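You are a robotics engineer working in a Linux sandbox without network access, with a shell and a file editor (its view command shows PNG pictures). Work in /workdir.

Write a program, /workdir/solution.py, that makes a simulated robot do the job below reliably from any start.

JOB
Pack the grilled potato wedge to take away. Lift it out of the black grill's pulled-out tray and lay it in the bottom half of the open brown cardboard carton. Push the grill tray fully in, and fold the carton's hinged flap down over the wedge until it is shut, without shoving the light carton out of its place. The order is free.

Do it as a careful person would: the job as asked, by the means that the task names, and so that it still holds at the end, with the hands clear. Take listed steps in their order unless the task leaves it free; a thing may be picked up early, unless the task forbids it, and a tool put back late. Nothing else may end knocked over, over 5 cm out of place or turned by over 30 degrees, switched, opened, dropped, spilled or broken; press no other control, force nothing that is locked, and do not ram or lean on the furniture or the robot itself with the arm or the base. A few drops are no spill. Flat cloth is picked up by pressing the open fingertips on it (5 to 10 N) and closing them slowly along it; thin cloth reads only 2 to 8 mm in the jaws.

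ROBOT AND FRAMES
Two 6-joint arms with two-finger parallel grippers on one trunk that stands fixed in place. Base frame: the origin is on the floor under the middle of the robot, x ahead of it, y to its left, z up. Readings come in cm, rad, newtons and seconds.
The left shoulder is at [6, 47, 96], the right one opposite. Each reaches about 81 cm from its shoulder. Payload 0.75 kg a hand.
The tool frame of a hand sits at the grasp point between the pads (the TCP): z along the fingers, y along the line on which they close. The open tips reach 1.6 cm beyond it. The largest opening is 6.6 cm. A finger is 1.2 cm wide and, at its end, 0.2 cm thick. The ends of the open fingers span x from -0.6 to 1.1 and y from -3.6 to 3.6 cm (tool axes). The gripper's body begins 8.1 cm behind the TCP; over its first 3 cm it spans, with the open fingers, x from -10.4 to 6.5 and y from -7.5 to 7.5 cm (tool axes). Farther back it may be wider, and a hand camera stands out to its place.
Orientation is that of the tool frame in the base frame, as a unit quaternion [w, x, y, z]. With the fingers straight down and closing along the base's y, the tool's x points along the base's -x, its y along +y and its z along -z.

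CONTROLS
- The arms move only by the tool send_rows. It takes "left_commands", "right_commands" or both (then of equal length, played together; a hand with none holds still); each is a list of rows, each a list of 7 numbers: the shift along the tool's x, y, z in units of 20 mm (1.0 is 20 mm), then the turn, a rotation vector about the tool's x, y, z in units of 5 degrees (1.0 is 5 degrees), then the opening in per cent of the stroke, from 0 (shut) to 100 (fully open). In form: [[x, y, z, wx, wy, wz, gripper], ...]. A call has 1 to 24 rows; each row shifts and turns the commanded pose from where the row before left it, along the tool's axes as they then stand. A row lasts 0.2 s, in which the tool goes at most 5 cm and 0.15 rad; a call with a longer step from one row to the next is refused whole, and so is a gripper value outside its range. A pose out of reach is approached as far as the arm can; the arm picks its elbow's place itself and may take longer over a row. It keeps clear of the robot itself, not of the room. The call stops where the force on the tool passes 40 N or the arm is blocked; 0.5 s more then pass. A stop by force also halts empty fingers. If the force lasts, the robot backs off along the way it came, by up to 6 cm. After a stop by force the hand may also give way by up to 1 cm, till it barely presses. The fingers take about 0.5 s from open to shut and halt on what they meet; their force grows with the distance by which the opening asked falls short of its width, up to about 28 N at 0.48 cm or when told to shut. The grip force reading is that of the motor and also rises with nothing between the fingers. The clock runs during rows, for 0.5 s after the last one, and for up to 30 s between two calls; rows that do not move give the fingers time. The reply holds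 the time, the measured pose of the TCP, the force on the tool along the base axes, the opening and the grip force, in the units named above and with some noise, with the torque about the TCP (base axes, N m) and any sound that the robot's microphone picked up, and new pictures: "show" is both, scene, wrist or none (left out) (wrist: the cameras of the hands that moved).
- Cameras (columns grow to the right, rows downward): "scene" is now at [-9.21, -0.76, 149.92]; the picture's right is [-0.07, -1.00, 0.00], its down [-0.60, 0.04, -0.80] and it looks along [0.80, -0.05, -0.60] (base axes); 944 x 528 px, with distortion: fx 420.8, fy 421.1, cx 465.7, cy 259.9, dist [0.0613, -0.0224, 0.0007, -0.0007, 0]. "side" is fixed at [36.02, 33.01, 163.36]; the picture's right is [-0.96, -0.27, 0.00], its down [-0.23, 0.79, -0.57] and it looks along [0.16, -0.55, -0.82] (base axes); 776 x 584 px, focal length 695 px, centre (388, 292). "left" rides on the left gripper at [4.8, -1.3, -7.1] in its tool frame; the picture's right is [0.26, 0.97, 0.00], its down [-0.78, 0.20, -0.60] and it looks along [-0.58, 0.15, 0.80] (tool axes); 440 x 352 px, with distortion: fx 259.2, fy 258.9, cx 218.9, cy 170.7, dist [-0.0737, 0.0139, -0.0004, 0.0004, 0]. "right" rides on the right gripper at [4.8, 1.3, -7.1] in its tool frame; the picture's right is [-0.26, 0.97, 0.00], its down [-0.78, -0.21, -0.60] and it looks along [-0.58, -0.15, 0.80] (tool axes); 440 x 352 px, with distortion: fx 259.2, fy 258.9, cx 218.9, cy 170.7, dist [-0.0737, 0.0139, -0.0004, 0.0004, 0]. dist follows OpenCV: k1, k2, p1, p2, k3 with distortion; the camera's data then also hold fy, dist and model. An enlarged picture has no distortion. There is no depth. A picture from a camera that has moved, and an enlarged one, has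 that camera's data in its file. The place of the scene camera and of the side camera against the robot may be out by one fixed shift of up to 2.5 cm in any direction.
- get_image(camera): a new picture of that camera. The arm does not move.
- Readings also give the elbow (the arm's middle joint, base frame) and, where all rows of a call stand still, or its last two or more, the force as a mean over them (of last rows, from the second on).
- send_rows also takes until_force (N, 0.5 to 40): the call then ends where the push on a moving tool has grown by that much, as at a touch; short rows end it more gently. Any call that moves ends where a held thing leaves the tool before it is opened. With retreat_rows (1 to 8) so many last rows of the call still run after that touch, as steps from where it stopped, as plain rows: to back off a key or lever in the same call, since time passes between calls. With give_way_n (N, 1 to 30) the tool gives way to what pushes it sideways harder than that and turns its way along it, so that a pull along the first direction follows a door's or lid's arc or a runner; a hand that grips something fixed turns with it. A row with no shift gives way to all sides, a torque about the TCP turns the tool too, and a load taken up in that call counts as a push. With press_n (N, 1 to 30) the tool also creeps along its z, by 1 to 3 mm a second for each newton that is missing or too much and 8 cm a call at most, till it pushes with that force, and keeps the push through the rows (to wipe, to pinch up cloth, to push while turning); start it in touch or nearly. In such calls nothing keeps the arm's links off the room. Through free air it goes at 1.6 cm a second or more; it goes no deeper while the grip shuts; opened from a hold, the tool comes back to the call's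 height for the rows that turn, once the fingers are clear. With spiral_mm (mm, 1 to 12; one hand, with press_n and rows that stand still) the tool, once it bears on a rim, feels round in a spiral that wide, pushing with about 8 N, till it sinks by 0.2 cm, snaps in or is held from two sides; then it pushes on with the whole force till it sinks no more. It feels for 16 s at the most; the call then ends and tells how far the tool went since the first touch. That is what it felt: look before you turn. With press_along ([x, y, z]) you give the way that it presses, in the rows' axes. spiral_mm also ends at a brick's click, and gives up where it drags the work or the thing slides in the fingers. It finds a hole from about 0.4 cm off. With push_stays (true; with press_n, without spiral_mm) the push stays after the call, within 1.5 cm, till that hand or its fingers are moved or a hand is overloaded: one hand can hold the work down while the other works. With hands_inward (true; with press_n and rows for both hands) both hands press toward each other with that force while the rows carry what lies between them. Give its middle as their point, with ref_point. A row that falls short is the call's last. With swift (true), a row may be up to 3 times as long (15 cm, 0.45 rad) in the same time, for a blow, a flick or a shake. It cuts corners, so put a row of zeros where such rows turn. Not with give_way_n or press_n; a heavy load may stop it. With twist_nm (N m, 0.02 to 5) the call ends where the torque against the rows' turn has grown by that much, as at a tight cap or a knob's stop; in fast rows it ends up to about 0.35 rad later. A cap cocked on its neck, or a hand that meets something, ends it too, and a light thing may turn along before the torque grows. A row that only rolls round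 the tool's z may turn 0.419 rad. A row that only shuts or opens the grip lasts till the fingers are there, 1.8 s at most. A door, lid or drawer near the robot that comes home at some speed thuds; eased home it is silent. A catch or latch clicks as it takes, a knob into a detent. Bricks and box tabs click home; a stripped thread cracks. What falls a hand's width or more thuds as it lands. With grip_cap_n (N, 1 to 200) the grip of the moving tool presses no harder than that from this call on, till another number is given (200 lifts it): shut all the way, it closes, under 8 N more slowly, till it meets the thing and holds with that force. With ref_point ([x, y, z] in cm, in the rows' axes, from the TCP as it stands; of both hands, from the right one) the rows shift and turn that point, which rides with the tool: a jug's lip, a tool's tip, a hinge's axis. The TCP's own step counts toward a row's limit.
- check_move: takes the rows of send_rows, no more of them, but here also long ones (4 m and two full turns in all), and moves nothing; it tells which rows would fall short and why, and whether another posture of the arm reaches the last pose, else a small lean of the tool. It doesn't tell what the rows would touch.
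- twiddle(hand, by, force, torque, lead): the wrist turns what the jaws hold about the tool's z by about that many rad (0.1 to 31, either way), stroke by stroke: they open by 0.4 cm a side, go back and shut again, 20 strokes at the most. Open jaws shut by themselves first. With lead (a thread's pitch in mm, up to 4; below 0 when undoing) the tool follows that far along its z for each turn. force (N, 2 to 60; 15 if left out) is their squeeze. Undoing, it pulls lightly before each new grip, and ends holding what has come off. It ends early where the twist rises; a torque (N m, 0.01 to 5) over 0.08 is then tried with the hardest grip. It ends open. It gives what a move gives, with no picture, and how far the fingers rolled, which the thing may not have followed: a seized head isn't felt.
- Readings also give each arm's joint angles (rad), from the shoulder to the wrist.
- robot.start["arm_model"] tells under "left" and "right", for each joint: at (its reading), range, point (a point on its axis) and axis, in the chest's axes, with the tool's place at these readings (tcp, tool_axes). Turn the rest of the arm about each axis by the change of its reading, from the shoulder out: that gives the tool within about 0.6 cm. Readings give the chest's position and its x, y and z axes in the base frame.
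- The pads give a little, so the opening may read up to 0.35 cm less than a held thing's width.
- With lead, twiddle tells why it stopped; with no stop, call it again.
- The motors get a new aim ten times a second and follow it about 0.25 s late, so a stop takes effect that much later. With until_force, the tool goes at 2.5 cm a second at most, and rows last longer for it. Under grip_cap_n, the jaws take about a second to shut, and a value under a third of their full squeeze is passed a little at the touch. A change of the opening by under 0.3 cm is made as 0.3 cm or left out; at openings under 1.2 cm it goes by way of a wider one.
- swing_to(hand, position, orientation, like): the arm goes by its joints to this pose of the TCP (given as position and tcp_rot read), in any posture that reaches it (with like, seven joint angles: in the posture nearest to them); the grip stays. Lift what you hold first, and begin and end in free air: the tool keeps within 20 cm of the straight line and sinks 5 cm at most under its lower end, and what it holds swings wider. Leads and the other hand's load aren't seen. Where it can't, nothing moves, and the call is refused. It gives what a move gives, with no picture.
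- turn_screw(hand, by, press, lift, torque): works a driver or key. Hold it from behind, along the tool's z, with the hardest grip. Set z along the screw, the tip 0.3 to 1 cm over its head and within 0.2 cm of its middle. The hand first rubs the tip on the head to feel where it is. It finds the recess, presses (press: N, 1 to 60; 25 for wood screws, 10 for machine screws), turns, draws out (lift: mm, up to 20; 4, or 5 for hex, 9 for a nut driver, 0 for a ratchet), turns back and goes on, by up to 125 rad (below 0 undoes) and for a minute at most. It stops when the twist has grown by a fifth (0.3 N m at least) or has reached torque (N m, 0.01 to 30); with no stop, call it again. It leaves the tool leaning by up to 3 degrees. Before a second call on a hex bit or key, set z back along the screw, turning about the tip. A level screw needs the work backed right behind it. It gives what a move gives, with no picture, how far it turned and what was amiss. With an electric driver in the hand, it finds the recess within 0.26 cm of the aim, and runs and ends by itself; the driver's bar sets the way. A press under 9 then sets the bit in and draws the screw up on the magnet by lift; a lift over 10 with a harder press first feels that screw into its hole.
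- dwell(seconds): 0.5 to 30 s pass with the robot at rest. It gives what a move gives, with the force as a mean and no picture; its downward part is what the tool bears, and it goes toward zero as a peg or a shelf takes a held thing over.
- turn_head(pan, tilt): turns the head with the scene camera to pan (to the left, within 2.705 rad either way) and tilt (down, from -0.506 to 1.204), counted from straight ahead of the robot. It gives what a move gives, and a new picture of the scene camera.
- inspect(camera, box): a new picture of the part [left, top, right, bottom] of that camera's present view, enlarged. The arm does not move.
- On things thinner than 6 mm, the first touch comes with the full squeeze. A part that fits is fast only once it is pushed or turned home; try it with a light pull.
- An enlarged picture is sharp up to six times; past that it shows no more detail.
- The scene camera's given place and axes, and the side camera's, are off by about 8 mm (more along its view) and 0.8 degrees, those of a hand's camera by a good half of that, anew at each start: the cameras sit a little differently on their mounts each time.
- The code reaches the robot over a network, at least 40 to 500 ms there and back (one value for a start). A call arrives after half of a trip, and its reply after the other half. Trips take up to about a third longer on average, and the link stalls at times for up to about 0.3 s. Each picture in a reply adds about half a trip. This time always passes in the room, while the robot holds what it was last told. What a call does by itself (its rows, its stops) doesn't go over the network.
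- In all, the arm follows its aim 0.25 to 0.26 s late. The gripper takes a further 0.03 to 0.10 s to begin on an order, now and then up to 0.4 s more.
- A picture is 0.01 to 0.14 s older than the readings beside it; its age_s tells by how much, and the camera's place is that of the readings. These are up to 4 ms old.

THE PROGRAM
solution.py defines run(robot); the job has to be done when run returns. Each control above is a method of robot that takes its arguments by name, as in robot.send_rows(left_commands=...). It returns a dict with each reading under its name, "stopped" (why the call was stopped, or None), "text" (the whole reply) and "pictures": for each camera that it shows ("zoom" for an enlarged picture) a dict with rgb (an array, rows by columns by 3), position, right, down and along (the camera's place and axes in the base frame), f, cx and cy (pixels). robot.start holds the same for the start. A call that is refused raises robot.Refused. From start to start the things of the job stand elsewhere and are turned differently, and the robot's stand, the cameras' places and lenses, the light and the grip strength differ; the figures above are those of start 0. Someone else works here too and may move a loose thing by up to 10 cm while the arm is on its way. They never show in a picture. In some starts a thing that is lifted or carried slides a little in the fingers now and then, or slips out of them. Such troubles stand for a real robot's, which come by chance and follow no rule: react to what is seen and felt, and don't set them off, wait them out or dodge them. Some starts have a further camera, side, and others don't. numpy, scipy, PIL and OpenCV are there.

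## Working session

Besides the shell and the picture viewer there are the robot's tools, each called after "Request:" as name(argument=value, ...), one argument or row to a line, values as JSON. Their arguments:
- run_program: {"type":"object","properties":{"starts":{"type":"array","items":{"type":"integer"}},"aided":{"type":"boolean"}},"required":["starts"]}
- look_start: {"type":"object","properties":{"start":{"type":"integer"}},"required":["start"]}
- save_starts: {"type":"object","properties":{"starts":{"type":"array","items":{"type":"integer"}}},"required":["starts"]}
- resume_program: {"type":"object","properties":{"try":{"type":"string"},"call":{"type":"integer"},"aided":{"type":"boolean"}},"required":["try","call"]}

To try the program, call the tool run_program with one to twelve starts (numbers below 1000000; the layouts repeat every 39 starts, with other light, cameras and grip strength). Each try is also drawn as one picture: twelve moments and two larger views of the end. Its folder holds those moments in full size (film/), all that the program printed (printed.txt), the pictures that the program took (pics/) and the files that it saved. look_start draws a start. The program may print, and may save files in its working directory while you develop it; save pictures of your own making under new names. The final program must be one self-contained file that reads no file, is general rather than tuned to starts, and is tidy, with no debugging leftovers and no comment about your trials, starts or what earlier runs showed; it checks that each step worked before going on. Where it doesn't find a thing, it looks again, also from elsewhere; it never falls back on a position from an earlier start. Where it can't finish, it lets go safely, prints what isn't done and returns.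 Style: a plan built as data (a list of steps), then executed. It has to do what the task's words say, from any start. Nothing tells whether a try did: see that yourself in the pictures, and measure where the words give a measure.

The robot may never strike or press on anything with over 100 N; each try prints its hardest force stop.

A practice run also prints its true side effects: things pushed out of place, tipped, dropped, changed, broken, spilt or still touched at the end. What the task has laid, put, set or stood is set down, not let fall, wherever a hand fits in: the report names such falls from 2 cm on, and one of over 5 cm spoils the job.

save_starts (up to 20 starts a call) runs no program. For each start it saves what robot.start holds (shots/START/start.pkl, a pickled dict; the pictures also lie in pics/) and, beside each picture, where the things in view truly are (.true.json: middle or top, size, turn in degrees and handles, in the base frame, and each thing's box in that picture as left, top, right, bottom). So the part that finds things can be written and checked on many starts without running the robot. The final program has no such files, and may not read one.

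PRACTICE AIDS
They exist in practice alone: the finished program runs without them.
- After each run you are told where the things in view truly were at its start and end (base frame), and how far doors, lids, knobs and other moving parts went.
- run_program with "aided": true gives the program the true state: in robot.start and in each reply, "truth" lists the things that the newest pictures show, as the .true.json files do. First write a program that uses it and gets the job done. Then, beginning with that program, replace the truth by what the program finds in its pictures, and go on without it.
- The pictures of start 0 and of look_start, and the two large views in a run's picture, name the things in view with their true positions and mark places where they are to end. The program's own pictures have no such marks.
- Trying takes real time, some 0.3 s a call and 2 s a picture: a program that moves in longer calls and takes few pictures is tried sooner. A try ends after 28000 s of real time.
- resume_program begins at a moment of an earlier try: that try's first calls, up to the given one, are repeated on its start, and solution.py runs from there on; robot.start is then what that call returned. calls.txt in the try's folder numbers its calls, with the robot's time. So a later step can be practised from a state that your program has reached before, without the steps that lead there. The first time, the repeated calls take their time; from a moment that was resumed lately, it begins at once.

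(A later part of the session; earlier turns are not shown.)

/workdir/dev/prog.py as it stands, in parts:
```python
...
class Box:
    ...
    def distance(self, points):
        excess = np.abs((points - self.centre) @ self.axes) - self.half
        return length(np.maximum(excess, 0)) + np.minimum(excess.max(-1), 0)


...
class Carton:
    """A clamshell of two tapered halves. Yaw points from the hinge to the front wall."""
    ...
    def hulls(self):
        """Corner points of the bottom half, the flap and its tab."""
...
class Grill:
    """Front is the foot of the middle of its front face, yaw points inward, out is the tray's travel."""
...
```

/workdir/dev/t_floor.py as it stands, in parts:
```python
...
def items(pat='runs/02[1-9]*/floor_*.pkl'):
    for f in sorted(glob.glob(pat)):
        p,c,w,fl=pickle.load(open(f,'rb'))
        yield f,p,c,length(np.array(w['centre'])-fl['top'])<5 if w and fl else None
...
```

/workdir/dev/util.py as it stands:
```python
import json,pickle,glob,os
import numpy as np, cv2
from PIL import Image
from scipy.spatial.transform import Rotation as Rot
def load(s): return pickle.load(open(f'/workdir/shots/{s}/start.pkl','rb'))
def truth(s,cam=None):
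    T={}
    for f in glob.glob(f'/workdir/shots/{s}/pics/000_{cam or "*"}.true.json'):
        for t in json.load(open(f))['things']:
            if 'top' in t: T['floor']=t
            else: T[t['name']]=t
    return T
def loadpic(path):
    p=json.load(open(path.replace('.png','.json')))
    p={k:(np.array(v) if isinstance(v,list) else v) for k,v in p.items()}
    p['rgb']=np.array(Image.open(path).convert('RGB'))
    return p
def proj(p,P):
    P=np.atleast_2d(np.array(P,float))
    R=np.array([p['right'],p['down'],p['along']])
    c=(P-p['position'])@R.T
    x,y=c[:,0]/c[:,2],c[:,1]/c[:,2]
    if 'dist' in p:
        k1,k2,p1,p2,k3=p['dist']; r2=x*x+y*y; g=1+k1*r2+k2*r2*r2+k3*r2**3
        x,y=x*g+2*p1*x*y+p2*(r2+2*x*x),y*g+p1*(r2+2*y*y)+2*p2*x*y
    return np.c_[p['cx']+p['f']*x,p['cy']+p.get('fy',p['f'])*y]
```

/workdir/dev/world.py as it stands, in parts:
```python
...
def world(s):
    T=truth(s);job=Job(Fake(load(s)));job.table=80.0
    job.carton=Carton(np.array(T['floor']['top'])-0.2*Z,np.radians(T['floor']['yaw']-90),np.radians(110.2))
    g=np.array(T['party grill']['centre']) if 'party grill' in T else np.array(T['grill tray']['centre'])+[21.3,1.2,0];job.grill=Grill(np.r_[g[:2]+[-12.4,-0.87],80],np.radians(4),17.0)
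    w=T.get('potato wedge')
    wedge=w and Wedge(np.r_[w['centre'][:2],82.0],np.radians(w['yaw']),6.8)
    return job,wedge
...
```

```bash
cd /workdir && cat src/b_vision.py; ls runs; ls dev shots
```

```text
# ------------------------------------------------------------------------------------------ vision

TAN = 0.24


class Picture:
    """A picture without distortion or colour cast, with its camera."""

    def __init__(self, data):
        rgb = data["rgb"]
        self.focal = data["f"]
        self.centre = np.array([data["cx"], data["cy"]]) - 0.5
        self.origin = np.array(data["position"], float)
        self.axes = np.array([data["right"], data["down"], data["along"]], float).T
        if data.get("dist") is not None:
            ideal = np.array([[self.focal, 0, self.centre[0]], [0, self.focal, self.centre[1]], [0, 0, 1]])
            lens = ideal.copy()
            lens[1, 1] = data["fy"]
            rgb = cv2.undistort(rgb, lens, np.array(data["dist"], float), None, ideal)
        self.rgb = rgb
        samples = rgb[::3, ::3].reshape(-1, 3).astype(np.float32)
        samples = samples[(samples.max(1) < 245) & (samples.min(1) > 25)]
        cast = np.log(samples / samples[:, 1:2])
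        grey = cast[np.abs(cast[:, 0] - cast[:, 2]) < 0.3]
        gain = np.exp(-np.median(grey, axis=0)) if len(grey) else np.ones(3, np.float32)
        image = cv2.GaussianBlur(rgb * gain, (0, 0), 0.7)
        self.light = image[..., :2].mean(2)
        self.yellow = self.light - image[..., 2]
        self.tan = self.yellow / (self.light + 20)
        self.hidden = np.zeros(rgb.shape[:2], bool)

    def project(self, points):
        local = (points - self.origin) @ self.axes
        return self.centre + self.focal * local[..., :2] / np.maximum(local[..., 2:], 0.5)

    def cast(self, pixels, height):
        """Where the rays through these pixels meet a level plane."""
        flat = (np.asarray(pixels, float) - self.centre) / self.focal
        rays = np.concatenate([flat, np.ones_like(flat[..., :1])], -1) @ self.axes.T
        return self.origin + rays * (height - self.origin[2]) / np.minimum(rays[..., 2:], -1e-3)

    def scale(self, point):
        """Pixels to a cm at this point."""
        return self.focal / ((point - self.origin) @ self.axes[:, 2])

    def cover(self, hulls):
        mask = np.zeros(self.hidden.shape, np.uint8)
        for hull in hulls:
            cv2.fillConvexPoly(mask, cv2.convexHull(self.project(hull).round().astype(np.int32)), 1)
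        return mask > 0

    def hide(self, hulls):
        """Marks the dark pixels that parts of the robot may account for."""
        self.hidden |= self.cover(hulls) & grown((self.tan < 0.12) & (self.light < 100), 3)


def grown(mask, by):
    return cv2.dilate(np.uint8(mask), np.ones((2 * int(by) + 1,) * 2, np.uint8)) > 0


def sample(image, pixels, outside=np.nan):
    return map_coordinates(image, [pixels[..., 1], pixels[..., 0]], order=1, cval=outside)


def climb(score, start, reaches, count):
    """Maximises a score of many candidates at once on ever finer grids round the best so far."""
    best = np.array(start, float)
    for stage, reach in enumerate(reaches):
        grid = best + choices(*[np.linspace(-r, r, count if r else 1) for r in reach]).T
        values = score(grid, stage)
        best = grid[values.argmax()]
    return best, values.max()


def finger_offset(picture, half_opening):
    """How far a hand camera sits from its stated place, from the outline of the open fingers.

    The picture's camera is given in the tool frame. Returns the offset and a quality from 0 to 1.
    """
    outline = np.array([[-1.47, 0.38, -2.5], [-0.3, 0, 1.6], [0.9, 0, 1.6], [0.9, 0.2, 1.6], [1.56, 1.65, -1.5]])
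    edges = [(side, (outline[[i, i + 1]] + half_opening * Y) * [1, side, 1], count)
             for side in (1, -1) for i, count in ((0, 20), (1, 8), (3, 16))]
    shade = np.log(picture.light + 15)
    blurred = [cv2.GaussianBlur(shade, (0, 0), blur) for blur in (3, 3, 1, 1)]

    def contrast(offsets, stage):
        steps = []
        for side, ends, count in edges:
            start, end = np.moveaxis(picture.project(ends - offsets[:, None]), 1, 0)
            pixels = start[:, None] + np.linspace(0.05, 0.95, count)[:, None] * (end - start)[:, None]
            outward = side * (end - start)[:, None, ::-1] * [1, -1] / length(end - start)[:, None, None]
            reach = outward * (3 if stage < 2 else 1.2)
            steps.append(sample(blurred[stage], pixels + reach) - sample(blurred[stage], pixels - reach))
        return np.tanh(np.nan_to_num(np.concatenate(steps, 1)) / 0.3).mean(1)

    return climb(contrast, np.zeros(3), [[reach] * 3 for reach in (1.5, 0.4, 0.2, 0.06)], 11)


def silhouette(pixel_sets, spacing=4):
    """Points on the outer outline of overlapping convex shapes: two corners, a share and a normal each."""
    orders = [cv2.convexHull(np.float32(pixels), returnPoints=False)[:, 0] for pixels in pixel_sets]
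    rings = [np.float32(pixels[order]) for pixels, order in zip(pixel_sets, orders)]
    found, first = [], 0
    for pixels, order, ring in zip(pixel_sets, orders, rings):
        for i, j in zip(order, np.roll(order, -1)):
            edge = pixels[j] - pixels[i]
            count = min(round(length(edge) / spacing), 150)
            normal = edge[::-1] * [1, -1] / max(length(edge), 1e-9)
            normal *= np.sign(normal @ (pixels[i] - pixels.mean(0)))
            for share in (np.arange(count) + 0.5) / max(count, 1):
                point = tuple(map(float, pixels[i] + share * edge))
                if all(cv2.pointPolygonTest(other, point, True) < -2 for other in rings if other is not ring):
                    found.append((first + i, first + j, share, *normal))
        first += len(pixels)
    found = np.array(found).reshape(-1, 5)
    return found[:, 0].astype(int), found[:, 1].astype(int), found[:, 2:3], found[:, 3:]


def tan_edges(picture, pixels, normals, reach):
    """The edge of something tan that lies nearest along each normal, and a weight for it."""
    steps = np.arange(-reach - 3, reach + 3.01, 0.5)
    lines = pixels[:, None] + steps[:, None] * normals[:, None]
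    tan, yellow, steps = sample(picture.tan, lines), sample(picture.yellow, lines), steps[6:-6]
    drop = np.nan_to_num(yellow[:, 4:-8] - yellow[:, 8:-4])
    inside, outside = np.nan_to_num(tan[:, :-12]), np.nan_to_num(tan[:, 12:], nan=9)
    visible = sample(np.float32(picture.hidden), lines[:, 6:-6], 1) < 0.5
    merit = drop * ((inside > TAN) & (outside < inside + 0.03) & visible)
    merit *= np.clip((inside - outside) / 0.12, 0.05, 1) * np.exp(-0.7 * (steps / reach) ** 2)
    rows, best = np.arange(len(pixels)), merit.argmax(1)
    near = np.clip(best[:, None] + np.arange(-3, 4), 0, len(steps) - 1)
    peak = np.maximum(drop[rows[:, None], near] - 0.5 * drop[rows, best][:, None], 0) + 1e-9
    shift = (peak * steps[near]).sum(1) / peak.sum(1)
    strength = merit[rows, best]
    return pixels + shift[:, None] * normals, np.clip(strength / 15, 0, 1) * (strength > 3)


@dataclass(frozen=True)
class CartonFit:
    """The carton as a picture shows it; twist is the error in the camera's turn."""
    carton: Carton
    twist: np.ndarray
    matched: float
    overlap: float

    @property
    def good(self):
        return self.matched > 0.4 and self.overlap > 0.8

    @property
    def merit(self):
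        return self.matched + 2 * self.overlap


def twisted_hulls(carton, twist, pivot):
    return [pivot + (hull - pivot) @ turn(twist) for hull in carton.hulls()]


def fit_carton(picture, prior, start, spread, pivot):
    """Aligns the carton's outline with the picture.

    Start and spread hold eight numbers: the change in place, yaw and flap, and the camera's twist.
    """
    def corners(change):
        return [picture.project(hull) for hull in twisted_hulls(prior.adjusted(change), change[5:], pivot)]

    change, spread = np.array(start, float), np.array(spread, float)
    weights = np.zeros(1)
    for reach in (18, 12, 7, 4, 2.5, 2):
        i, j, share, normals = silhouette(corners(change))
        if len(share) < 20:
            break

        def outline(change):
            pixels = np.concatenate(corners(change))
            return pixels[i] * (1 - share) + pixels[j] * share

        edges, weights = tan_edges(picture, outline(change), normals, reach)
        change = least_squares(
            lambda change: np.r_[((outline(change) - edges) * normals).sum(1) * weights, 1.5 * change / spread],
            change, loss="soft_l1", f_scale=max(0.5, reach / 6), x_scale=spread, max_nfev=8).x
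    carton = prior.adjusted(change)
    model = picture.cover(twisted_hulls(carton, change[5:], pivot))
    tan, visible = picture.tan > TAN, grown(model, np.clip(1.5 * picture.scale(carton.base), 1, 60)) & ~picture.hidden
    overlap = (model & tan & visible).sum() / max(((model | tan) & visible).sum(), 1)
    return CartonFit(carton, change[5:], np.mean(weights > 0.3), overlap)


def slide_to_match(picture, hull_sets, shrink=4):
    """For each shape: how well it covers the tan pixels at its best place, and the shift to there."""
    evidence = np.float32(np.where(picture.tan > TAN, 1, np.where(picture.hidden, 0, -1)))
    evidence = cv2.resize(evidence, None, fx=1 / shrink, fy=1 / shrink, interpolation=cv2.INTER_AREA)
    border = max(evidence.shape) // 3
    evidence = np.pad(evidence, border, constant_values=-0.1)
    results = []
    for hulls in hull_sets:
        shape = cv2.resize(np.float32(picture.cover(hulls)), None, fx=1 / shrink, fy=1 / shrink,
                           interpolation=cv2.INTER_AREA)
        _, merit, _, corner = cv2.minMaxLoc(cv2.matchTemplate(evidence, shape, cv2.TM_CCORR))
        results.append((merit, (np.array(corner) - border) * shrink))
    return results


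def search_carton(picture, base, flaps, height_spread):
    """The best fit of a carton that is turned any way and stands near base."""
    guesses = [Carton(base, yaw, flap) for yaw in np.radians(np.arange(0, 360, 10)) for flap in flaps]
    matches = slide_to_match(picture, [guess.hulls() for guess in guesses])
    fits, tried = [], []
    for k in np.argsort([-merit for merit, _ in matches]):
        guess = guesses[k]
        if any(abs(wrap(guess.yaw - other.yaw)) < 0.3 and abs(guess.flap - other.flap) < 0.3 for other in tried):
            continue
        tried.append(guess)
        middle = guess.middle
        moved = picture.cast(picture.project(middle) + matches[k][1], middle[2]) - middle
        spread = [3, 3, height_spread, 0.3, 0.3, 1e-4, 1e-4, 1e-4]
        fits.append(fit_carton(picture, replace(guess, base=base + moved), np.zeros(8), spread, picture.origin))
        if len(fits) == 4:
            break
    return max(fits, key=lambda fit: fit.merit)


def sight_carton(picture, carton, tcp, place_spread):
    """Fits a known carton in a hand's picture, to learn the error in the hand's place and turn."""
    spins = [picture.axes[:, 2] * angle for angle in np.linspace(-0.2, 0.2, 7)]
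    matches = slide_to_match(picture, [twisted_hulls(carton, spin, tcp) for spin in spins], shrink=2)
    fits = []
    for k in np.argsort([-merit for merit, _ in matches])[:2]:
        shift = matches[k][1] / picture.scale(carton.middle)
        start = np.r_[picture.axes[:, :2] @ shift, 0, 0, spins[k]]
        fits.append(fit_carton(picture, carton, start, [place_spread] * 3 + [1e-4, 1e-4] + [0.08] * 3, tcp))
    return max(fits, key=lambda fit: fit.merit)


def patches(mask):
    """The connected patches of a mask, the largest first."""
    count, labels, stats, _ = cv2.connectedComponentsWithStats(np.uint8(mask))
    order = 1 + np.argsort(-stats[1:count, cv2.CC_STAT_AREA])
    return [labels == k for k in order[:12] if stats[k, cv2.CC_STAT_AREA] >= 15]


def pixels_of(patch):
    return np.argwhere(patch)[:, ::-1]


def grill_probes(reach):
    """Points on the grill in pairs, the first of which looks lighter, with a weight for each pair."""
    wide, deep, top = Grill.HALF_WIDTH, Grill.DEPTH, Grill.HEIGHT
    pairs = []
    for left in np.linspace(-0.9, 0.9, 14) * wide:
        pairs.append(([deep + reach, left, top], [deep - reach, left, top], 0.5))
        pairs += [([0.1, left, top], [0.1 + side * 2 * reach, left, top], 0.7) for side in (1, -1)]
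    for inward in np.linspace(0.05, 0.95, 10) * deep:
        pairs.append(([inward, -wide - reach, top], [inward, -wide + reach, top], 1))
    for side, shift, beside in itertools.product((1, -1), (-0.7, 0.7), (Z * (0.8 + reach), Y * (0.6 + reach))):
        runner = np.array(Grill.RUNNER) * [1, side, 1] + shift * Y
        pairs.append((runner, runner + beside * [1, np.sign(shift), 1], 2))
    lighter, darker, weights = (np.array(column, float) for column in zip(*pairs))
    return lighter, darker, weights / weights.sum()


def locate_grill(picture, table, near=None):
    """The grill as a dark slab with two light runner ends, and a quality from 0 to 1."""
    shade = np.log(picture.light + 10)

    def placed(points, options):
        feet = np.c_[options[:, :2], np.full(len(options), table)]
        return picture.project(feet[:, None] + points @ about(Z, -options[:, 2]))

    if near is None:
        options = choices(np.arange(30, 80, 1.5), np.arange(-60, 60, 1.5), np.arange(-0.45, 0.46, 0.075)).T
        lighter, darker, _ = grill_probes(1.5)
        edge = (lighter[:, 0] > Grill.DEPTH) | (lighter[:, 1] < -Grill.HALF_WIDTH)
        slab = choices(np.linspace(2, Grill.DEPTH - 2, 4), np.linspace(-17, 17, 6), [Grill.HEIGHT]).T
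        soft = cv2.GaussianBlur(shade, (0, 0), 2)
        merit = np.concatenate([
            np.minimum(sample(soft, placed(lighter[edge], part), 0) - sample(soft, placed(darker[edge], part), 9),
                       0.7).mean(1) - 3 * sample(soft, placed(slab, part), 9).std(1)
            for part in np.array_split(options, 16)])
        start = options[merit.argmax()]
    else:
        start = np.r_[near.front[:2], near.yaw]
    scale = picture.scale(np.r_[start[:2], table])
    stages = [(grill_probes(reach), cv2.GaussianBlur(shade, (0, 0), reach * scale / 2)) for reach in (1, 0.5, 0.3)]

    def contrast(options, stage):
        (lighter, darker, weights), image = stages[stage]
        step = sample(image, placed(lighter, options)) - sample(image, placed(darker, options))
        return np.tanh(np.nan_to_num(step) / 0.3) @ weights

    (x, y, yaw), quality = climb(contrast, start, [(3, 3, 0.12), (0.9, 0.9, 0.035), (0.4, 0.4, 0.015)], 11)
    return Grill(np.array([x, y, table]), yaw), quality


def tray_travel(picture, grill):
    """How far the tray is out, from the glints on its front rim, and how clearly they stand out."""
    travels = np.arange(-2.5, 21, 0.1)
    travel, left = choices(travels, np.linspace(-15, 15, 61))
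    points = grill.front + np.c_[-travel - Grill.TRAY_LIP, left, 0 * left + Grill.TRAY_RIM] @ grill.axes.T
    pixels = picture.project(points)
    strip = sample(np.log(picture.light + 10), pixels).reshape(len(travels), -1)
    clear = sample(np.float32(picture.hidden | (picture.tan > TAN)), pixels, 1).reshape(strip.shape) < 0.5
    ripple = np.nan_to_num(np.abs(strip[2:] - strip[:-2])) * clear[1:-1]
    profile = np.convolve(ripple.sum(1) / np.maximum(clear[1:-1].sum(1), 20), np.hanning(31) / 15, "same")
    return travels[1 + profile.argmax()], profile.max()


def measure_wedge(picture, patch, support):
    """The wedge that this patch shows if it lies on this support, else None.

    What lies off the axis of the patch's thick part is a reflection in the tray's wall.
    """
    weights = cv2.distanceTransform(np.uint8(patch), cv2.DIST_L2, 5)[patch].astype(float) ** 4
    points = picture.cast(pixels_of(patch), support + Wedge.HALF_HEIGHT)[:, :2]
    _, directions = np.linalg.eigh(np.cov(points.T, aweights=weights))
    near = np.abs((points - np.average(points, 0, weights)) @ directions[:, 0]) < 1.4
    if near.mean() < 0.65:
        return None
    points = points[near]
    _, directions = np.linalg.eigh(np.cov(points.T))
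    low, high = np.percentile(points @ directions, [0.5, 99.5], axis=0)
    width, span = high - low
    if not (3 < span < 8.6 and width > 0.9 and span > 1.4 * width):
        return None
    middle = directions @ [points.mean(0) @ directions[:, 0], (low[1] + high[1]) / 2]
    yaw = bearing(directions[:, 1])
    along, across = ((points - middle) @ about(Z, yaw)[:2, :2]).T
    return Wedge(np.r_[middle, support], wrap(yaw + np.pi * (np.polyfit(along, across, 2)[0] > 0)), span)


def blueness(picture, blur, mix):
    """A measure of hue that is lower for the wedge than for card; mix allows for the hue of shadows."""
    blurred = cv2.GaussianBlur(np.float32(picture.rgb), (0, 0), blur)
    red, green, blue = np.moveaxis(np.log(blurred + 4), -1, 0)
    return blue - green - mix * (green - red)


def wedge_coloured(picture, carton, grill):
    """The tan pixels apart from the carton and, outside the tray, from its reflection in the worktop."""
    outline, hue = picture.cover(carton.hulls()), blueness(picture, 1.5, 0.9)
    card = hue[outline & (picture.tan > TAN)]
    mirrored = hue > (np.median(card) - 0.02 if len(card) > 500 else np.inf)
    tray = choices((-grill.out - Grill.TRAY_LIP, 0), (-Grill.TRAY_HALF, Grill.TRAY_HALF), (0, Grill.TRAY_RIM)).T
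    mirrored &= ~picture.cover([grill.front + tray @ grill.axes.T])
    return (picture.tan > 0.21) & ~mirrored & ~grown(outline, np.clip(0.6 * picture.scale(carton.middle), 1, 20))


def loose_wedges(picture, carton, grill):
    """What may be the wedge, in the tray or on the worktop; the likeliest first."""
    table, floor, found = grill.front[2], grill.front[2] + Grill.TRAY_FLOOR, []
    for patch in patches(wedge_coloured(picture, carton, grill)):
        yellow, around = np.median(picture.yellow[patch]), picture.yellow[grown(patch, 5) & ~grown(patch, 2)]
        if not 0.25 < np.median(picture.tan[patch]) < 0.45 or np.mean(around > 0.55 * yellow) > 0.35:
            continue
        in_tray = grill.in_tray(picture.cast(pixels_of(patch).mean(0), floor + Wedge.HALF_HEIGHT))
        wedge = measure_wedge(picture, patch, floor if in_tray else table)
        if wedge and (in_tray or yellow > 26 and grill.local(wedge.foot)[0] < 3):
            found.append((yellow * (1.5 if in_tray else 1), wedge))
    return [wedge for _, wedge in sorted(found, key=lambda entry: -entry[0])]


def floor_mark(picture, carton):
    """How clearly something of the wedge's shape is less blue than the carton's floor on both its sides.

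    A shadow shifts the hue as well, and so vanishes for one of the mixes.
    """
    x, y, yaw = choices(*[np.arange(-4.5, 4.6, 0.3)] * 2, np.arange(16) * np.pi / 16)
    spines = np.c_[x, y, 0 * x + Wedge.HALF_HEIGHT][:, None] + np.linspace(-2, 2, 5)[:, None] * heading(yaw)[:, None]
    inside = np.abs(spines[..., :2]).max((1, 2)) < Carton.FLOOR - 0.5
    flanks = np.multiply.outer([-1.7, 0, 1.7], heading(yaw[inside] + np.pi / 2)[:, None])
    pixels = picture.project(carton.base + (spines[inside] + flanks) @ carton.axes.T)
    blur = 0.2 * picture.scale(carton.base)
    tints = np.array([sample(blueness(picture, blur, mix), pixels) for mix in (0.5, 0.9, 1.3)])
    contrast = np.nan_to_num(tints[:, ::2] - tints[:, 1:2]).min((0, 1))
    return np.sort(contrast, 1)[:, 1].max()
002_start0
003_start5
004_start12
004_start13
004_start5
005_start5
006_start0
006_start1
006_start2
006_start3
006_start4
006_start5
006_start6
006_start7
006_start8
006_start9
007_start0
007_start5
008_start5
009_start13
009_start2
009_start3
009_start5
010_start2
010_start3
010_start5
011_start2
011_start3
011_start5
012_start13
012_start3
012_start5
012_start8
013_start13
013_start3
013_start5
014_start13
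014_start5
015_start5
016_start13
016_start2
016_start3
016_start5
017_start13
017_start3
017_start5
018_start10
018_start13
018_start3
018_start5
019_start10
019_start13
019_start3
019_start5
020_start0
020_start1
020_start12
020_start6
020_start9
021_start2
021_start3
021_start4
021_start5
021_start7
021_start8
022_start7
023_start10
023_start11
023_start13
023_start14
023_start15
023_start7
024_start16
024_start17
024_start18
024_start19
024_start43
024_start48
025_start1
025_start18
025_start3
025_start5
026_start18
026_start3
026_start6
027_start18
028_start14
028_start18
028_start2
028_start8
029_start10
029_start14
029_start16
029_start6
030_start55
031_start20
031_start21
031_start22
031_start23
031_start24
031_start25
031_start26
031_start27
031_start28
032_start23
032_start25
032_start26
032_start28
033_start23
033_start25
034_start23
034_start25
dev:
__pycache__
after.py
build.py
cfg.json
ed.py
final_v30.py
fit0.py
hand_err.pkl
kin.py
lib0.py
loss.py
loss2.py
m1.png
m2.png
m3.png
m4.png
mont.py
picof.py
prog.py
prog_old.py
spy.py
summ.py
t_f2.py
t_feat.py
t_finger.py
t_floor.py
t_fold.py
t_green.py
t_grill0.py
t_hand.py
t_joint.py
t_joint2.py
t_junk.py
t_lag.py
t_near.py
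t_plan.py
t_refl.py
t_search.py
t_shape.py
t_sight.py
t_slide.py
t_tan.py
t_tint.py
t_vis.py
util.py
w.py
world.py
x1.py
x2.py
x3.py
x4.py
x5.py

shots:
0
1
10
11
12
13
14
15
16
17
18
19
2
3
4
5
6
7
8
9
```

```bash
cd /workdir && cat dev/world.py dev/spy.py dev/x2.py dev/ed.py; ls runs/032_start28 runs/031_start28; grep -E "^.{0,12}(==|   )" runs/032_start28/log.txt | cut -c1-250 | head -60
```

```text
"""offline jobs built from the truth of saved starts"""
import sys;sys.path.insert(0,'/workdir/dev')
from util import *
import prog
from prog import *
np.set_printoptions(precision=2,suppress=True,linewidth=200)
class Fake:
    def __init__(s,start):s.start=start
def world(s):
    T=truth(s);job=Job(Fake(load(s)));job.table=80.0
    job.carton=Carton(np.array(T['floor']['top'])-0.2*Z,np.radians(T['floor']['yaw']-90),np.radians(110.2))
    g=np.array(T['party grill']['centre']) if 'party grill' in T else np.array(T['grill tray']['centre'])+[21.3,1.2,0];job.grill=Grill(np.r_[g[:2]+[-12.4,-0.87],80],np.radians(4),17.0)
    w=T.get('potato wedge')
    wedge=w and Wedge(np.r_[w['centre'][:2],82.0],np.radians(w['yaw']),6.8)
    return job,wedge
if __name__=='__main__':
    for s in range(20):
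        job,w=world(s);c=job.carton
        print(s,c.base[:2],round(np.degrees(wrap(c.yaw))),'flap mid',(c.hinge+c.flap_axes@[6.7,0,1.7])[:2],'grill',job.grill.front[:2],'wedge',w and (job.grill.local(w.foot)[:2],round(np.degrees(w.yaw))))
"""dev harness: wraps robot and prog functions to log to log.txt / log.pkl"""
import sys,pickle,time,traceback,functools,dataclasses
sys.path.insert(0,'/workdir/dev')
import numpy as np, prog
np.set_printoptions(precision=2,suppress=True,linewidth=220)
LOG=open('log.txt','w');TRUTH={};CALLS=[0]
def log(*a):print(*a,file=LOG,flush=True)
class Spy:
    def __init__(s,robot):
        s._r=robot;s.start=robot.start;s.Refused=robot.Refused;s.last={};s.note('start',robot.start,{})
    def note(s,name,r,kw):
        extra=[l for l in r['text'].split('\n') if not l.startswith(('left_','right_','chest','head','clock','right joints','left joints')) and l.strip()] if name=='send_rows' else []
        for t in r.get('truth',[]) or []:TRUTH['floor' if 'top' in t else t['name']]=t
        st=[]
        for n,k in(('potato wedge','centre'),('floor','top'),('floor','yaw'),('burger box lid','now'),('grill tray','now')):
            if n in TRUTH and s.last.get((n,k))!=TRUTH[n][k]:s.last[n,k]=TRUTH[n][k];st.append(f'{n[-5:]}.{k}={TRUTH[n][k]}')
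        h='left' if 'left_commands' in kw else 'right'
        if name=='send_rows':log(f'  #{CALLS[0]} {r["clock"]} {h[0]} n{len(kw[h+"_commands"])}',np.array(r[h+'_position']),'F',np.array(r[h+'_ft_force']).round(),'w',r[h+'_width'],r[h+'_grip_force'],r['stopped'] or '',extra or '',*st)
        else:log(f'  #{CALLS[0]} {name}',*st)
    def __getattr__(s,name):
        f=getattr(s._r,name)
        def g(**kw):
            r=f(**kw);CALLS[0]+=1;s.note(name,r,kw);return r
        return g
def short(v):
    if dataclasses.is_dataclass(v):return type(v).__name__+'('+', '.join(short(getattr(v,f.name)) for f in dataclasses.fields(v))+')'
    if isinstance(v,(tuple,list)):return '('+', '.join(short(x) for x in v)+')'
    if isinstance(v,(float,np.floating)):return f'{v:.2f}' if abs(v)>.2 else f'{v:.3f}'
    return str(v)
def trace(owner,*names):
    for name in names:
        def mk(f,name):
            @functools.wraps(f)
            def g(*a,**k):
                t=time.process_time()
                try:r=f(*a,**k)
                except Exception as e:log('!',name,repr(e));raise
                log('>',name,short(r),f'[{time.process_time()-t:.1f}s]');return r
            return g
        if hasattr(owner,name):setattr(owner,name,mk(getattr(owner,name),name))
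trace(prog,'finger_offset','search_carton','sight_carton','locate_grill','tray_travel','plan_grasp','plan_view','approach','plan_catch','plan_slide','plan_push')
trace(prog,'floor_mark');trace(prog.Job,'carton_stays','wedge_in','seen_again');trace(prog,'plan_rake');trace(prog.Arm,'feel')
_pf=prog.plan_folding
def pf(arm,c,b,f):
    r=_pf(arm,c,b,f);log('> plan_folding',arm.side,f,round(r[0],2),r[1][0],r[1][-1]);return r
prog.plan_folding=pf
_pc=prog.plan_carry
def pc(arm,end,*a):
    r=_pc(arm,end,*a);log('> plan_carry',len(r),r[0],r[len(r)//2],r[-1],'end',end,'offset',arm.offset);return r
prog.plan_carry=pc

_cal=prog.Arm.calibrate
def cal(a,p,f):
    _cal(a,p,f);log('> calibrate',a.side,np.degrees(a.bias),a.offset)
prog.Arm.calibrate=cal
import sys,os,re,json;sys.path.insert(0,'/workdir/dev')
from spy import *
from dataclasses import replace
def run(robot):
    log('cwd',os.getcwd())
    cfg=json.load(open('/workdir/dev/cfg.json'))
    top=[t for t in robot.start['truth'] if 'top' in t][0]['top']
    import world
    s=min(range(20),key=lambda k:np.linalg.norm(np.array(world.truth(k)['floor']['top'])-top))
    modes=set(cfg.get(str(s),[]));log('layout',s,modes);print(s,modes)
    def wrap(f):
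        def g(job):
            log('==',f.__name__);r=f(job)
            log('   ',f.__name__,r,'carton',short(job.carton),'grill',short(job.grill));return r
        return g
    for k,st in enumerate(prog.PLAN):
        prog.PLAN[k]=dataclasses.replace(st,act=wrap(st.act),check=wrap(st.check))
        if st is prog.SEARCH:prog.SEARCH=prog.PLAN[k]
    def once(m):
        if m in modes:modes.discard(m);log('INJECT',m);return True
    ap=prog.approach
    def approach(job,arm,pinch):
        if once('wedge'):
            d=np.array([1.0,6.0 if job.grill.local(job.wedge.foot)[1]<0 else -6.0,0])
            job.wedge=replace(job.wedge,foot=job.wedge.foot+d);pinch=replace(pinch,pose=prog.shifted(pinch.pose,d))
        return ap(job,arm,pinch)
    prog.approach=approach
    pl=prog.plan_laying
    uc=prog.Job.update_carton
    def update(job):
        r=uc(job)
        if job.carrier.holding and once('carton'):
            job.carton=job.carton.adjusted(np.array([0,-5,0,0.2,0]))
        if job.tray_home and once('carton2'):
            job.carton=replace(job.carton,base=job.carton.base-5*job.carton.axes[:,0])
        return r
    prog.Job.update_carton=update
    pc=prog.plan_carry
    ca=prog.Job.carry
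    def carry(job,pose):
        arm=job.carrier
        for m,gap in(('drop',4.0),('drop2',1.0)):
          if once(m):
            path=pc(arm,pose,job.hold.load,job.carton,job.grill,job.fixtures()+job.grill.tray_boxes())
            arm.follow(prog.eased([arm.pose,path[0]],1.5))
            fine=np.concatenate([prog.between(a,b,0.7) for a,b in zip(path,path[1:])])
            if m=='drop':k=next(i for i,p in enumerate(fine) if job.grill.local(p[:3])[1]>18+gap or job.grill.local(p[:3])[0]<-20-gap)
            else:k=next(i for i,p in enumerate(fine) if np.abs((p[:3]-job.carton.base)@job.carton.axes)[:2].max()<6.5+3.0)
            n=np.argmin(prog.length(path[:,:3]-fine[k][:3]))
            arm.follow(np.r_[path[1:n],[fine[k]]]);arm.grip(4.0);arm.grip(0,prog.GRIP_FORCE)
            raise prog.Setback('injected drop')
        return ca(job,pose)
    prog.Job.carry=carry
    if 'giveup' in modes:
        def bad(job,pose):raise prog.Setback('injected')
        cs=prog.Job.carton_stays
        prog.Job.carton_stays=lambda job:cs(job) and not(job.carrier.holding and prog.length(job.carrier.place-job.carton.base)<16)
    prog.print=lambda *a:(log('PRINT',*a),print(*[str(x)[:90].replace('the ','') for x in a]))
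    try:prog.run(Spy(robot))
    except Exception:log(traceback.format_exc());print('failed',traceback.format_exc()[-400:])
def sub(p,a,b):
    p='/workdir/'+p;s=open(p).read();assert s.count(a)==1,(p,a,s.count(a));open(p,'w').write(s.replace(a,b))
def part(p,a,b):
    s=open('/workdir/'+p).read();return s[s.index(a):s.index(b)]
runs/031_start28:
calls.txt
film
film.png
pics
printed.txt
solution.py

runs/032_start28:
calls.txt
film
film.png
floor_068.pkl
log.txt
pics
printed.txt
solution.py
== clear_view
    clear_view None carton None grill None
== hands_clear
    hands_clear True carton None grill None
== survey
    survey None carton Carton([41.83 -7.27 80.11], 1.88, 1.93) grill Grill([ 54.28 -33.84  80.03], 0.062, 17.60)
== surveyed
    surveyed True carton Carton([41.83 -7.27 80.11], 1.88, 1.93) grill Grill([ 54.28 -33.84  80.03], 0.062, 17.60)
== make_room
    make_room None carton Carton([41.85 -7.27 80.08], 1.88, 1.92) grill Grill([ 54.28 -33.84  80.03], 0.062, 17.60)
== has_room
    has_room True carton Carton([41.85 -7.27 80.08], 1.88, 1.92) grill Grill([ 54.28 -33.84  80.03], 0.062, 17.60)
== pick_up_wedge
    pick_up_wedge None carton Carton([41.85 -7.27 80.08], 1.88, 1.92) grill Grill([ 54.28 -33.84  80.03], 0.062, 17.60)
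== wedge_held
    wedge_held True carton Carton([41.85 -7.27 80.08], 1.88, 1.92) grill Grill([ 54.28 -33.84  80.03], 0.062, 17.60)
== lay_wedge
    lay_wedge None carton Carton([41.84 -7.27 80.09], 1.88, 1.92) grill Grill([ 54.28 -33.84  80.03], 0.062, 17.60)
== wedge_in_carton
    wedge_in_carton True carton Carton([41.89 -7.2  80.13], 1.88, 1.93) grill Grill([ 54.28 -33.84  80.03], 0.062, 17.60)
== push_tray
    push_tray None carton Carton([41.89 -7.2  80.13], 1.88, 1.93) grill Grill([ 54.28 -33.84  80.03], 0.062, 0.000)
== tray_in
    tray_in True carton Carton([41.89 -7.2  80.13], 1.88, 1.93) grill Grill([ 54.26 -33.84  80.03], 0.064, -1.60)
== fold_flap
    fold_flap None carton Carton([44.05 -4.73 80.24], 2.31, 0.000) grill Grill([ 54.26 -33.84  80.03], 0.064, -1.60)
== flap_shut
    flap_shut True carton Carton([43.88 -4.8  80.43], 2.31, 0.001) grill Grill([ 54.26 -33.84  80.03], 0.064, -1.60)
```

```bash
cd /workdir && awk '/== push_tray/,/== fold_flap/' runs/032_start28/log.txt | cut -c1-220; python3 dev/world.py
```

```text
== push_tray
> plan_push ([ 30.58 -35.31  82.96   0.06   0.15   0.01], [ 48.31 -34.21  82.95   0.06   0.3    0.02]) [0.1s]
  #69 108.0 r n2 [37.41 -9.69 95.18] F [15. 17.  2.] w 0.0 0.1  
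  #70 109.5 r n3 [37.42 -9.72 99.53] F [ -2.  -1. -10.] w 0.0 0.1  
  #71 111.6 r n7 [ 33.3  -22.43  99.3 ] F [12. 12.  4.] w 0.0 0.1  
  #72 113.8 r n7 [ 29.68 -35.51  99.08] F [11.  7.  5.] w 0.0 0.0  
  #73 115.8 r n6 [ 29.69 -35.74  89.06] F [ 2. -1.  8.] w 0.0 0.1  
  #74 116.7 r n1 [ 29.87 -35.77  88.85] F [-9. -3.  1.] w 0.0 0.2  
  #75 118.1 r n3 [ 29.95 -35.84  86.85] F [2. 0. 8.] w 0.0 0.0  
  #76 119.4 r n3 [ 29.94 -35.82  84.83] F [2. 2. 8.] w 0.0 0.0  
  #77 120.8 r n3 [ 29.87 -35.92  82.84] F [ 4. -1.  8.] w 0.0 0.0  
  #78 126.2 r n23 [ 47.53 -35.13  82.65] F [-16.  -2.   4.] w 0.0 0.3   wedge.centre=[44.1, -5.9, 81.1] floor.top=[43.9, -5.6, 80.2] floor.yaw=-137.0 x lid.now=109.9  tray.now=3.15
  #79 127.1 r n1 [ 47.58 -35.21  82.59] F [14.  5. -2.] w 0.0 0.1    tray.now=3.08
  #80 128.1 r n1 [ 47.73 -35.23  82.67] F [-16.  -4.   3.] w 0.0 0.0    tray.now=2.96
  #81 129.2 r n1 [ 47.89 -35.21  82.67] F [-17.  -4.   1.] w 0.0 0.1    tray.now=2.78
  #82 130.2 r n1 [ 48.21 -35.17  82.68] F [-16.  -3.   2.] w 0.0 0.0    tray.now=2.48
  #83 131.2 r n1 [ 48.46 -35.14  82.65] F [-16.  -4.   2.] w 0.0 0.1    tray.now=2.23
  #84 132.1 r n1 [ 48.61 -35.15  82.66] F [-17.  -4.   2.] w 0.0 0.0    tray.now=2.07
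  #85 133.1 r n1 [ 48.82 -35.13  82.67] F [-19.  -4.   1.] w 0.0 0.1    tray.now=1.86
  #86 134.0 r n1 [ 48.94 -35.1   82.68] F [-17.  -4.   1.] w 0.0 0.1    tray.now=1.73
  #87 135.3 r n1 [ 49.18 -35.09  82.67] F [-17.  -3.   0.] w 0.0 0.0    tray.now=1.49
  #88 136.2 r n1 [ 49.32 -35.07  82.67] F [-17.  -4.   1.] w 0.0 0.2    tray.now=1.33
  #89 137.2 r n1 [ 49.56 -35.07  82.68] F [-17.  -4.   3.] w 0.0 0.1    tray.now=1.12
  #90 138.2 r n1 [ 49.74 -35.05  82.67] F [-17.  -4.   2.] w 0.0 0.2    tray.now=0.93
  #91 139.2 r n1 [ 49.91 -35.06  82.68] F [-18.  -4.   1.] w 0.0 0.0    tray.now=0.75
  #92 140.1 r n1 [ 50.1  -35.03  82.68] F [-17.  -3.   1.] w 0.0 0.0    tray.now=0.56
  #93 141.1 r n1 [ 50.32 -35.02  82.68] F [-18.  -4.   2.] w 0.0 0.1    tray.now=0.33
  #94 142.1 r n1 [ 50.56 -34.99  82.68] F [-17.  -3.   2.] w 0.0 0.3    tray.now=0.12
  #95 143.1 r n1 [ 50.67 -35.01  82.68] F [-18.  -4.   3.] w 0.0 0.1    tray.now=-0.0
  #96 144.0 r n1 [ 50.68 -35.    82.67] F [-24.  -6.   5.] w 0.0 0.0  
  #97 145.0 r n1 [ 50.67 -34.92  82.62] F [10.  3.  1.] w 0.0 0.0  
> feel 2.91 [0.1s]
  #98 146.2 r n2 [ 49.09 -35.03  83.49] F [17.  4. -5.] w 0.0 0.0  
  #99 147.4 r n2 [ 47.68 -35.02  84.91] F [17.  3. -5.] w 0.0 0.0  
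  #100 150.4 r n10 [ 41.15 -44.41 100.42] F [14.  2.  1.] w 0.0 0.0  
  #101 153.2 r n10 [ 35.11 -54.28 116.22] F [  4.   1. -10.] w 0.0 0.0  
  #102 154.2 r n1 [ 35.09 -54.07 116.54] F [ 1. -4. -6.] w 0.0 0.1  
    push_tray None carton Carton([41.89 -7.2  80.13], 1.88, 1.93) grill Grill([ 54.28 -33.84  80.03], 0.062, 0.000)
== tray_in
  #103 turn_head
> locate_grill (Grill([ 54.26 -34.16  80.03], 0.073, 0.000), 0.50) [0.5s]
  #104 inspect
> locate_grill (Grill([ 54.26 -33.84  80.03], 0.064, 0.000), 0.60) [0.1s]
> tray_travel (-1.60, 0.27) [0.0s]
    tray_in True carton Carton([41.89 -7.2  80.13], 1.88, 1.93) grill Grill([ 54.26 -33.84  80.03], 0.064, -1.60)
== fold_flap
0 [49.1  3.9] -162 flap mid [59.11  7.15] grill [ 59.1  -34.87] wedge (array([-2.08, 11.84]), 135)
1 [44.3 -1.5] -3 flap mid [33.79 -0.95] grill [ 54.1  -34.87] wedge (array([-5.09,  3.13]), 112)
2 [41.5  3.3] -1 flap mid [30.97  3.48] grill [ 49.1  -34.87] wedge (array([-7.32, -1.42]), -65)
3 [31.7  5.8] -76 flap mid [29.15 16.02] grill [ 44.1  -34.87] wedge (array([-8.22, -0.06]), 27)
4 [36.3 -3.4] 32 flap mid [27.37 -8.98] grill [ 44.1  -39.87] wedge (array([-5.17, -0.77]), -26)
5 [33.9 -6.5] -66 flap mid [29.62  3.12] grill [ 49.1  -34.87] wedge (array([-6.08, -3.82]), 0)
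6 [34.  -3.9] 91 flap mid [ 34.18 -14.43] grill [ 49.1  -34.87] wedge (array([-10.88,  -2.18]), -61)
7 [30.4 -6.2] -71 flap mid [26.97  3.76] grill [ 44.1  -34.87] wedge (array([-7.3 , 14.61]), -135)
8 [36.1 -2.8] -96 flap mid [37.2   7.67] grill [ 49.1  -34.87] wedge (array([-4.11,  7.17]), -23)
9 [35.4  6.9] 55 flap mid [29.36 -1.72] grill [ 44.1  -34.87] wedge (array([-0.21,  8.41]), 167)
10 [28.1 -9. ] -74 flap mid [25.2   1.12] grill [ 44.1  -34.87] wedge (array([-5.59, 10.39]), 143)
11 [40.1  4.3] 71 flap mid [36.67 -5.66] grill [ 49.1  -34.87] wedge (array([-10.74,  12.75]), -127)
12 [30.4  3.8] 173 flap mid [40.85  2.52] grill [ 44.1  -34.87] wedge (array([-3.79,  4.65]), 57)
13 [ 31.9 -10.7] -131 flap mid [38.81 -2.75] grill [ 44.1  -39.87] wedge (array([-9.73, -1.46]), 54)
14 [36.8 -2.1] 152 flap mid [46.1  -7.04] grill [ 49.1  -34.87] wedge (array([-0.47, 13.34]), 15)
15 [43.5  4.6] -171 flap mid [53.9   6.25] grill [ 59.1  -34.87] wedge (array([-4.03,  3.96]), -165)
16 [36.5  6.9] -116 flap mid [41.12 16.36] grill [ 49.1  -34.87] wedge (array([-14.38,   2.28]), -111)
17 [47.9 -3.9] -94 flap mid [48.63  6.6 ] grill [ 54.1  -34.87] wedge (array([-12.12,   5.93]), 82)
18 [43.1 -4.2] -15 flap mid [32.93 -1.47] grill [ 59.1  -34.87] wedge (array([-15.74,   5.68]), -81)
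19 [35.3 -5.4] 13 flap mid [25.04 -7.77] grill [ 49.1  -34.87] wedge (array([-7.17, 15.01]), -179)
```

View /workdir/runs/032_start28/film.png

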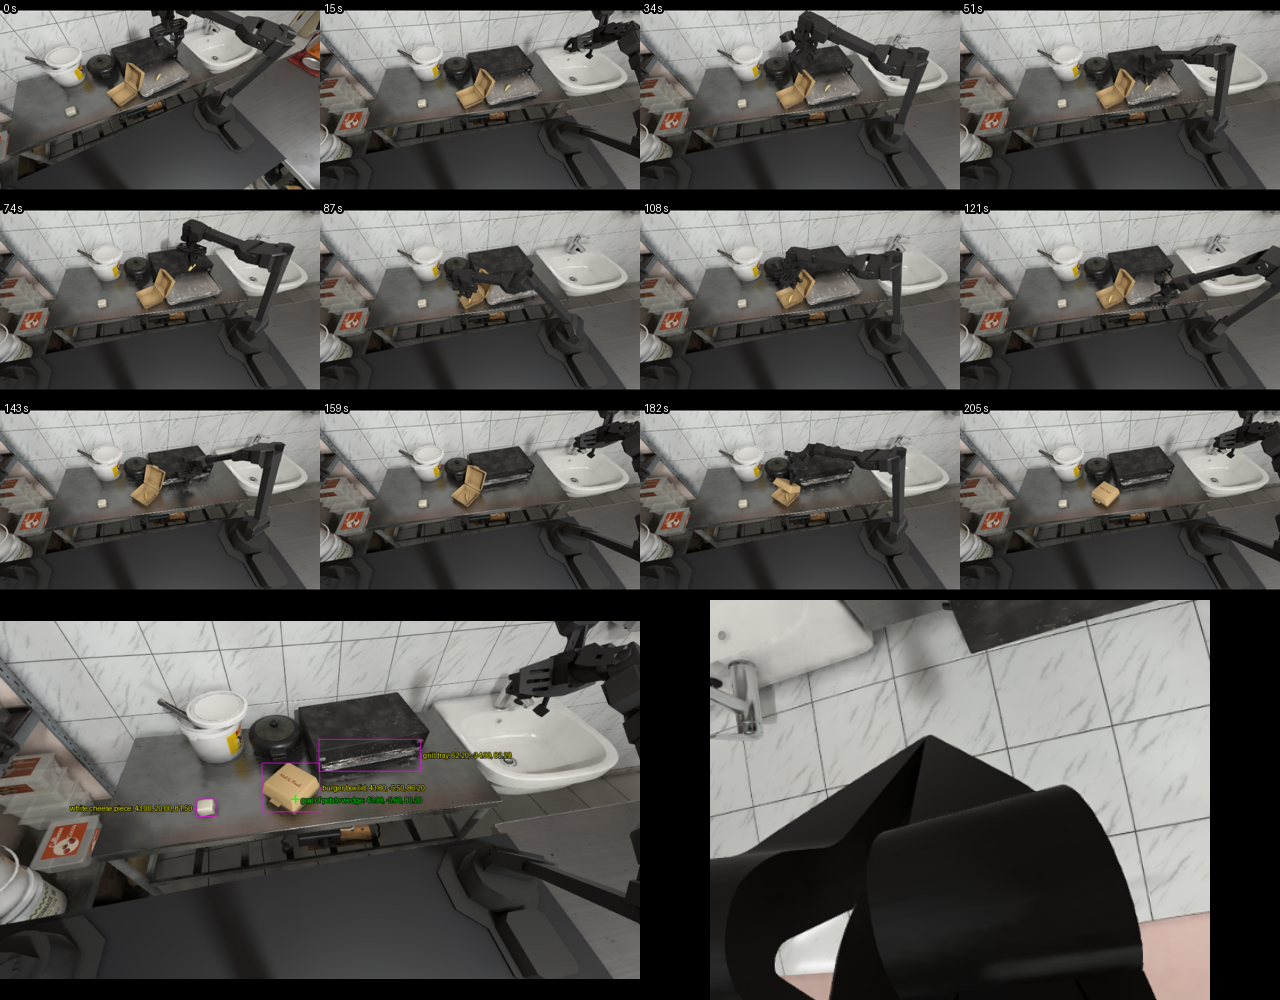

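```bash
cd /workdir && cat dev/util.py; python3 - <<'E'
import sys;sys.path.insert(0,'/workdir/dev')
from world import *
for k,v in truth(0).items():print(k,v)
import re,glob
def gap(c,g):
    half=Grill.TRAY_HALF+0.2
    box=g.box((-g.out-Grill.TRAY_LIP,-half,0),(0,half,Grill.TRAY_RIM),0)
    out=[]
    for h in c.hulls():
        p=np.concatenate([h+s*(h[:,None]-h) .reshape(-1,3).reshape(len(h),len(h),3) for s in (0,.25,.5)]).reshape(-1,3)
        out.append(box.distance(p).min())
    return np.round(out,1)
for s in range(20):
    job,w=world(s);print(s,gap(job.carton,job.grill),gap(replace(job.carton,flap=0.),job.grill))
for f in sorted(glob.glob('runs/032*/log.txt')):
    t=open(f).read();m=re.search(r'surveyed True carton Carton\(\[(.*?)\], (.*?), (.*?)\) grill Grill\(\[(.*?)\], (.*?), (.*?)\)',t)
    c=Carton(np.array(m[1].split(),float),float(m[2]),float(m[3]));g=Grill(np.array(m[4].split(),float),float(m[5]),float(m[6]))
    print(f,gap(c,g),gap(replace(c,flap=0.),g))
E
```

```text
import json,pickle,glob,os
import numpy as np, cv2
from PIL import Image
from scipy.spatial.transform import Rotation as Rot
def load(s): return pickle.load(open(f'/workdir/shots/{s}/start.pkl','rb'))
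def truth(s,cam=None):
    T={}
    for f in glob.glob(f'/workdir/shots/{s}/pics/000_{cam or "*"}.true.json'):
        for t in json.load(open(f))['things']:
            if 'top' in t: T['floor']=t
            else: T[t['name']]=t
    return T
def loadpic(path):
    p=json.load(open(path.replace('.png','.json')))
    p={k:(np.array(v) if isinstance(v,list) else v) for k,v in p.items()}
    p['rgb']=np.array(Image.open(path).convert('RGB'))
    return p
def proj(p,P):
    P=np.atleast_2d(np.array(P,float))
    R=np.array([p['right'],p['down'],p['along']])
    c=(P-p['position'])@R.T
    x,y=c[:,0]/c[:,2],c[:,1]/c[:,2]
    if 'dist' in p:
        k1,k2,p1,p2,k3=p['dist']; r2=x*x+y*y; g=1+k1*r2+k2*r2*r2+k3*r2**3
        x,y=x*g+2*p1*x*y+p2*(r2+2*x*x),y*g+p1*(r2+2*y*y)+2*p2*x*y
    return np.c_[p['cx']+p['f']*x,p['cy']+p.get('fy',p['f'])*y]
potato wedge {'name': 'potato wedge', 'centre': [56.2, -23.2, 82.7], 'size': [6.8, 1.7, 1.5], 'yaw': 135.0, 'tilt': 0, 'foot_top_z': [82.0, 83.5]}
floor {'name': 'burger box', 'top': [49.1, 3.9, 80.2], 'size': [10.8, 10.8], 'yaw': -72.0}
grill tray {'name': 'grill tray', 'centre': [50.2, -35.2, 82.2], 'handles': [[40.1, -36.2, 83.2]], 'moves': 'slides', 'axis': [-1.0, -0.07, 0.0], 'now': 17.0, 'shut_open': [0.0, 19.0], 'box': [-15, 89, 16, 209]}
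burger box lid {'name': 'burger box lid', 'centre': [59.8, 7.5, 89.0], 'handles': [[60.1, 7.6, 96.6]], 'moves': 'turns', 'axis': [-0.32, 0.95, 0.0], 'pivot': [55.4, 6.0, 83.6], 'now': 110.2, 'shut_open': [0.0, 165.0], 'box': [108, 203, 200, 304]}
burger box {'name': 'burger box', 'centre': [49.1, 3.9, 81.8], 'size': [13.0, 13.0, 3.6], 'yaw': -72.0, 'tilt': 0, 'foot_top_z': [80.0, 83.6], 'box': [109, 127, 196, 209]}
white cheese piece {'name': 'white cheese piece', 'centre': [48.0, 20.0, 81.5], 'size': [4.5, 4.0, 3.0], 'yaw': -90.0, 'tilt': 0, 'foot_top_z': [80.0, 83.0], 'box': [234, 161, 266, 192]}
0 [13.5 16.6 25.6] [13.5 13.4 17.5]
1 [ 8.6 10.2 19.6] [ 8.6  8.6 13. ]
2 [13.4 14.6 23.1] [13.4 13.4 18.1]
3 [15.8 28.8 36.1] [15.8 15.7 15.3]
4 [10.2  8.8 17. ] [10.2 10.2 20.1]
5 [ 3.  15.5 24.3] [3.  3.  3.2]
6 [ 7.   3.1 12.4] [ 7.   7.  19.9]
7 [ 3.6 16.3 24.9] [3.6 3.5 3.4]
8 [ 7.3 20.3 28.2] [7.3 7.2 6.7]
9 [15.2 12.1 18.7] [15.2 15.3 27.8]
10 [ 1.2 14.1 22.8] [1.2 1.1 0.8]
11 [13.2  9.4 16. ] [13.2 13.3 26.6]
12 [13.8 13.7 21.2] [13.8 13.9 20.7]
13 [ 2.9 12.1 22.1] [2.9 2.8 4.9]
14 [ 6.7  5.1 14.5] [ 6.7  6.7 17.1]
15 [15.3 16.4 24.6] [15.3 15.3 19.8]
16 [15.7 27.1 35.3] [15.7 15.7 16.7]
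17 [ 5.9 19.1 26.9] [5.9 5.9 5.2]
18 [ 5.5 10.  20.4] [5.5 5.4 9.2]
19 [ 4.8  4.8 15.2] [ 4.8  4.9 11.3]
runs/032_start23/log.txt [10.   8.5 16.6] [10.  10.  20.2]
runs/032_start25/log.txt [18.6 31.8 38.4] [18.6 18.6 17.6]
runs/032_start26/log.txt [16.1 17.2 25.5] [16.1 16.1 20.5]
runs/032_start28/log.txt [ 1.4  0.1 12.3] [ 1.4  1.5 14.7]
```

```bash
cd /workdir && cat dev/loss2.py; python3 dev/loss2.py 2>&1 | tail -70
```

```text
import sys,re,glob
import numpy as np
np.set_printoptions(precision=2,suppress=True)
for run in sys.argv[1:]:
    L=open(run+'/log.txt').read().split('\n')
    idx=[i for i,l in enumerate(L) if l.startswith('== pick_up_wedge')]
    for i in idx:
        j=i+1
        while j<len(L) and not L[j].startswith(('PRINT','== wedge_in_carton','INJECT_')):j+=1
        seg=L[i:j+1]
        f=[k for k,l in enumerate(seg) if l.startswith('> feel')]
        if not f:continue
        g=[l for l in seg if l.startswith('> plan_grasp')][0]
        hold=re.search(r'Hold\((.*?)\)',g)[1]
        rows=[l for l in seg[f[0]+1:] if l.startswith('  #') and ' w ' in l]
        ws=[re.search(r' w (\S+) (\S+)',l).groups() for l in rows[:7]]
        end=seg[-1] if seg[-1].startswith('PRINT') else 'ok'
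        m=re.search(r'row (\d+)',end)
        print(run[5:].ljust(12),hold.ljust(20),seg[f[0]][7:13],' '.join(f'{a}/{b}' for a,b in ws),'|',end[6:14] if end!='ok' else 'ok',m and m[1] or '', 'inj' if 'injected' in end else '')
```

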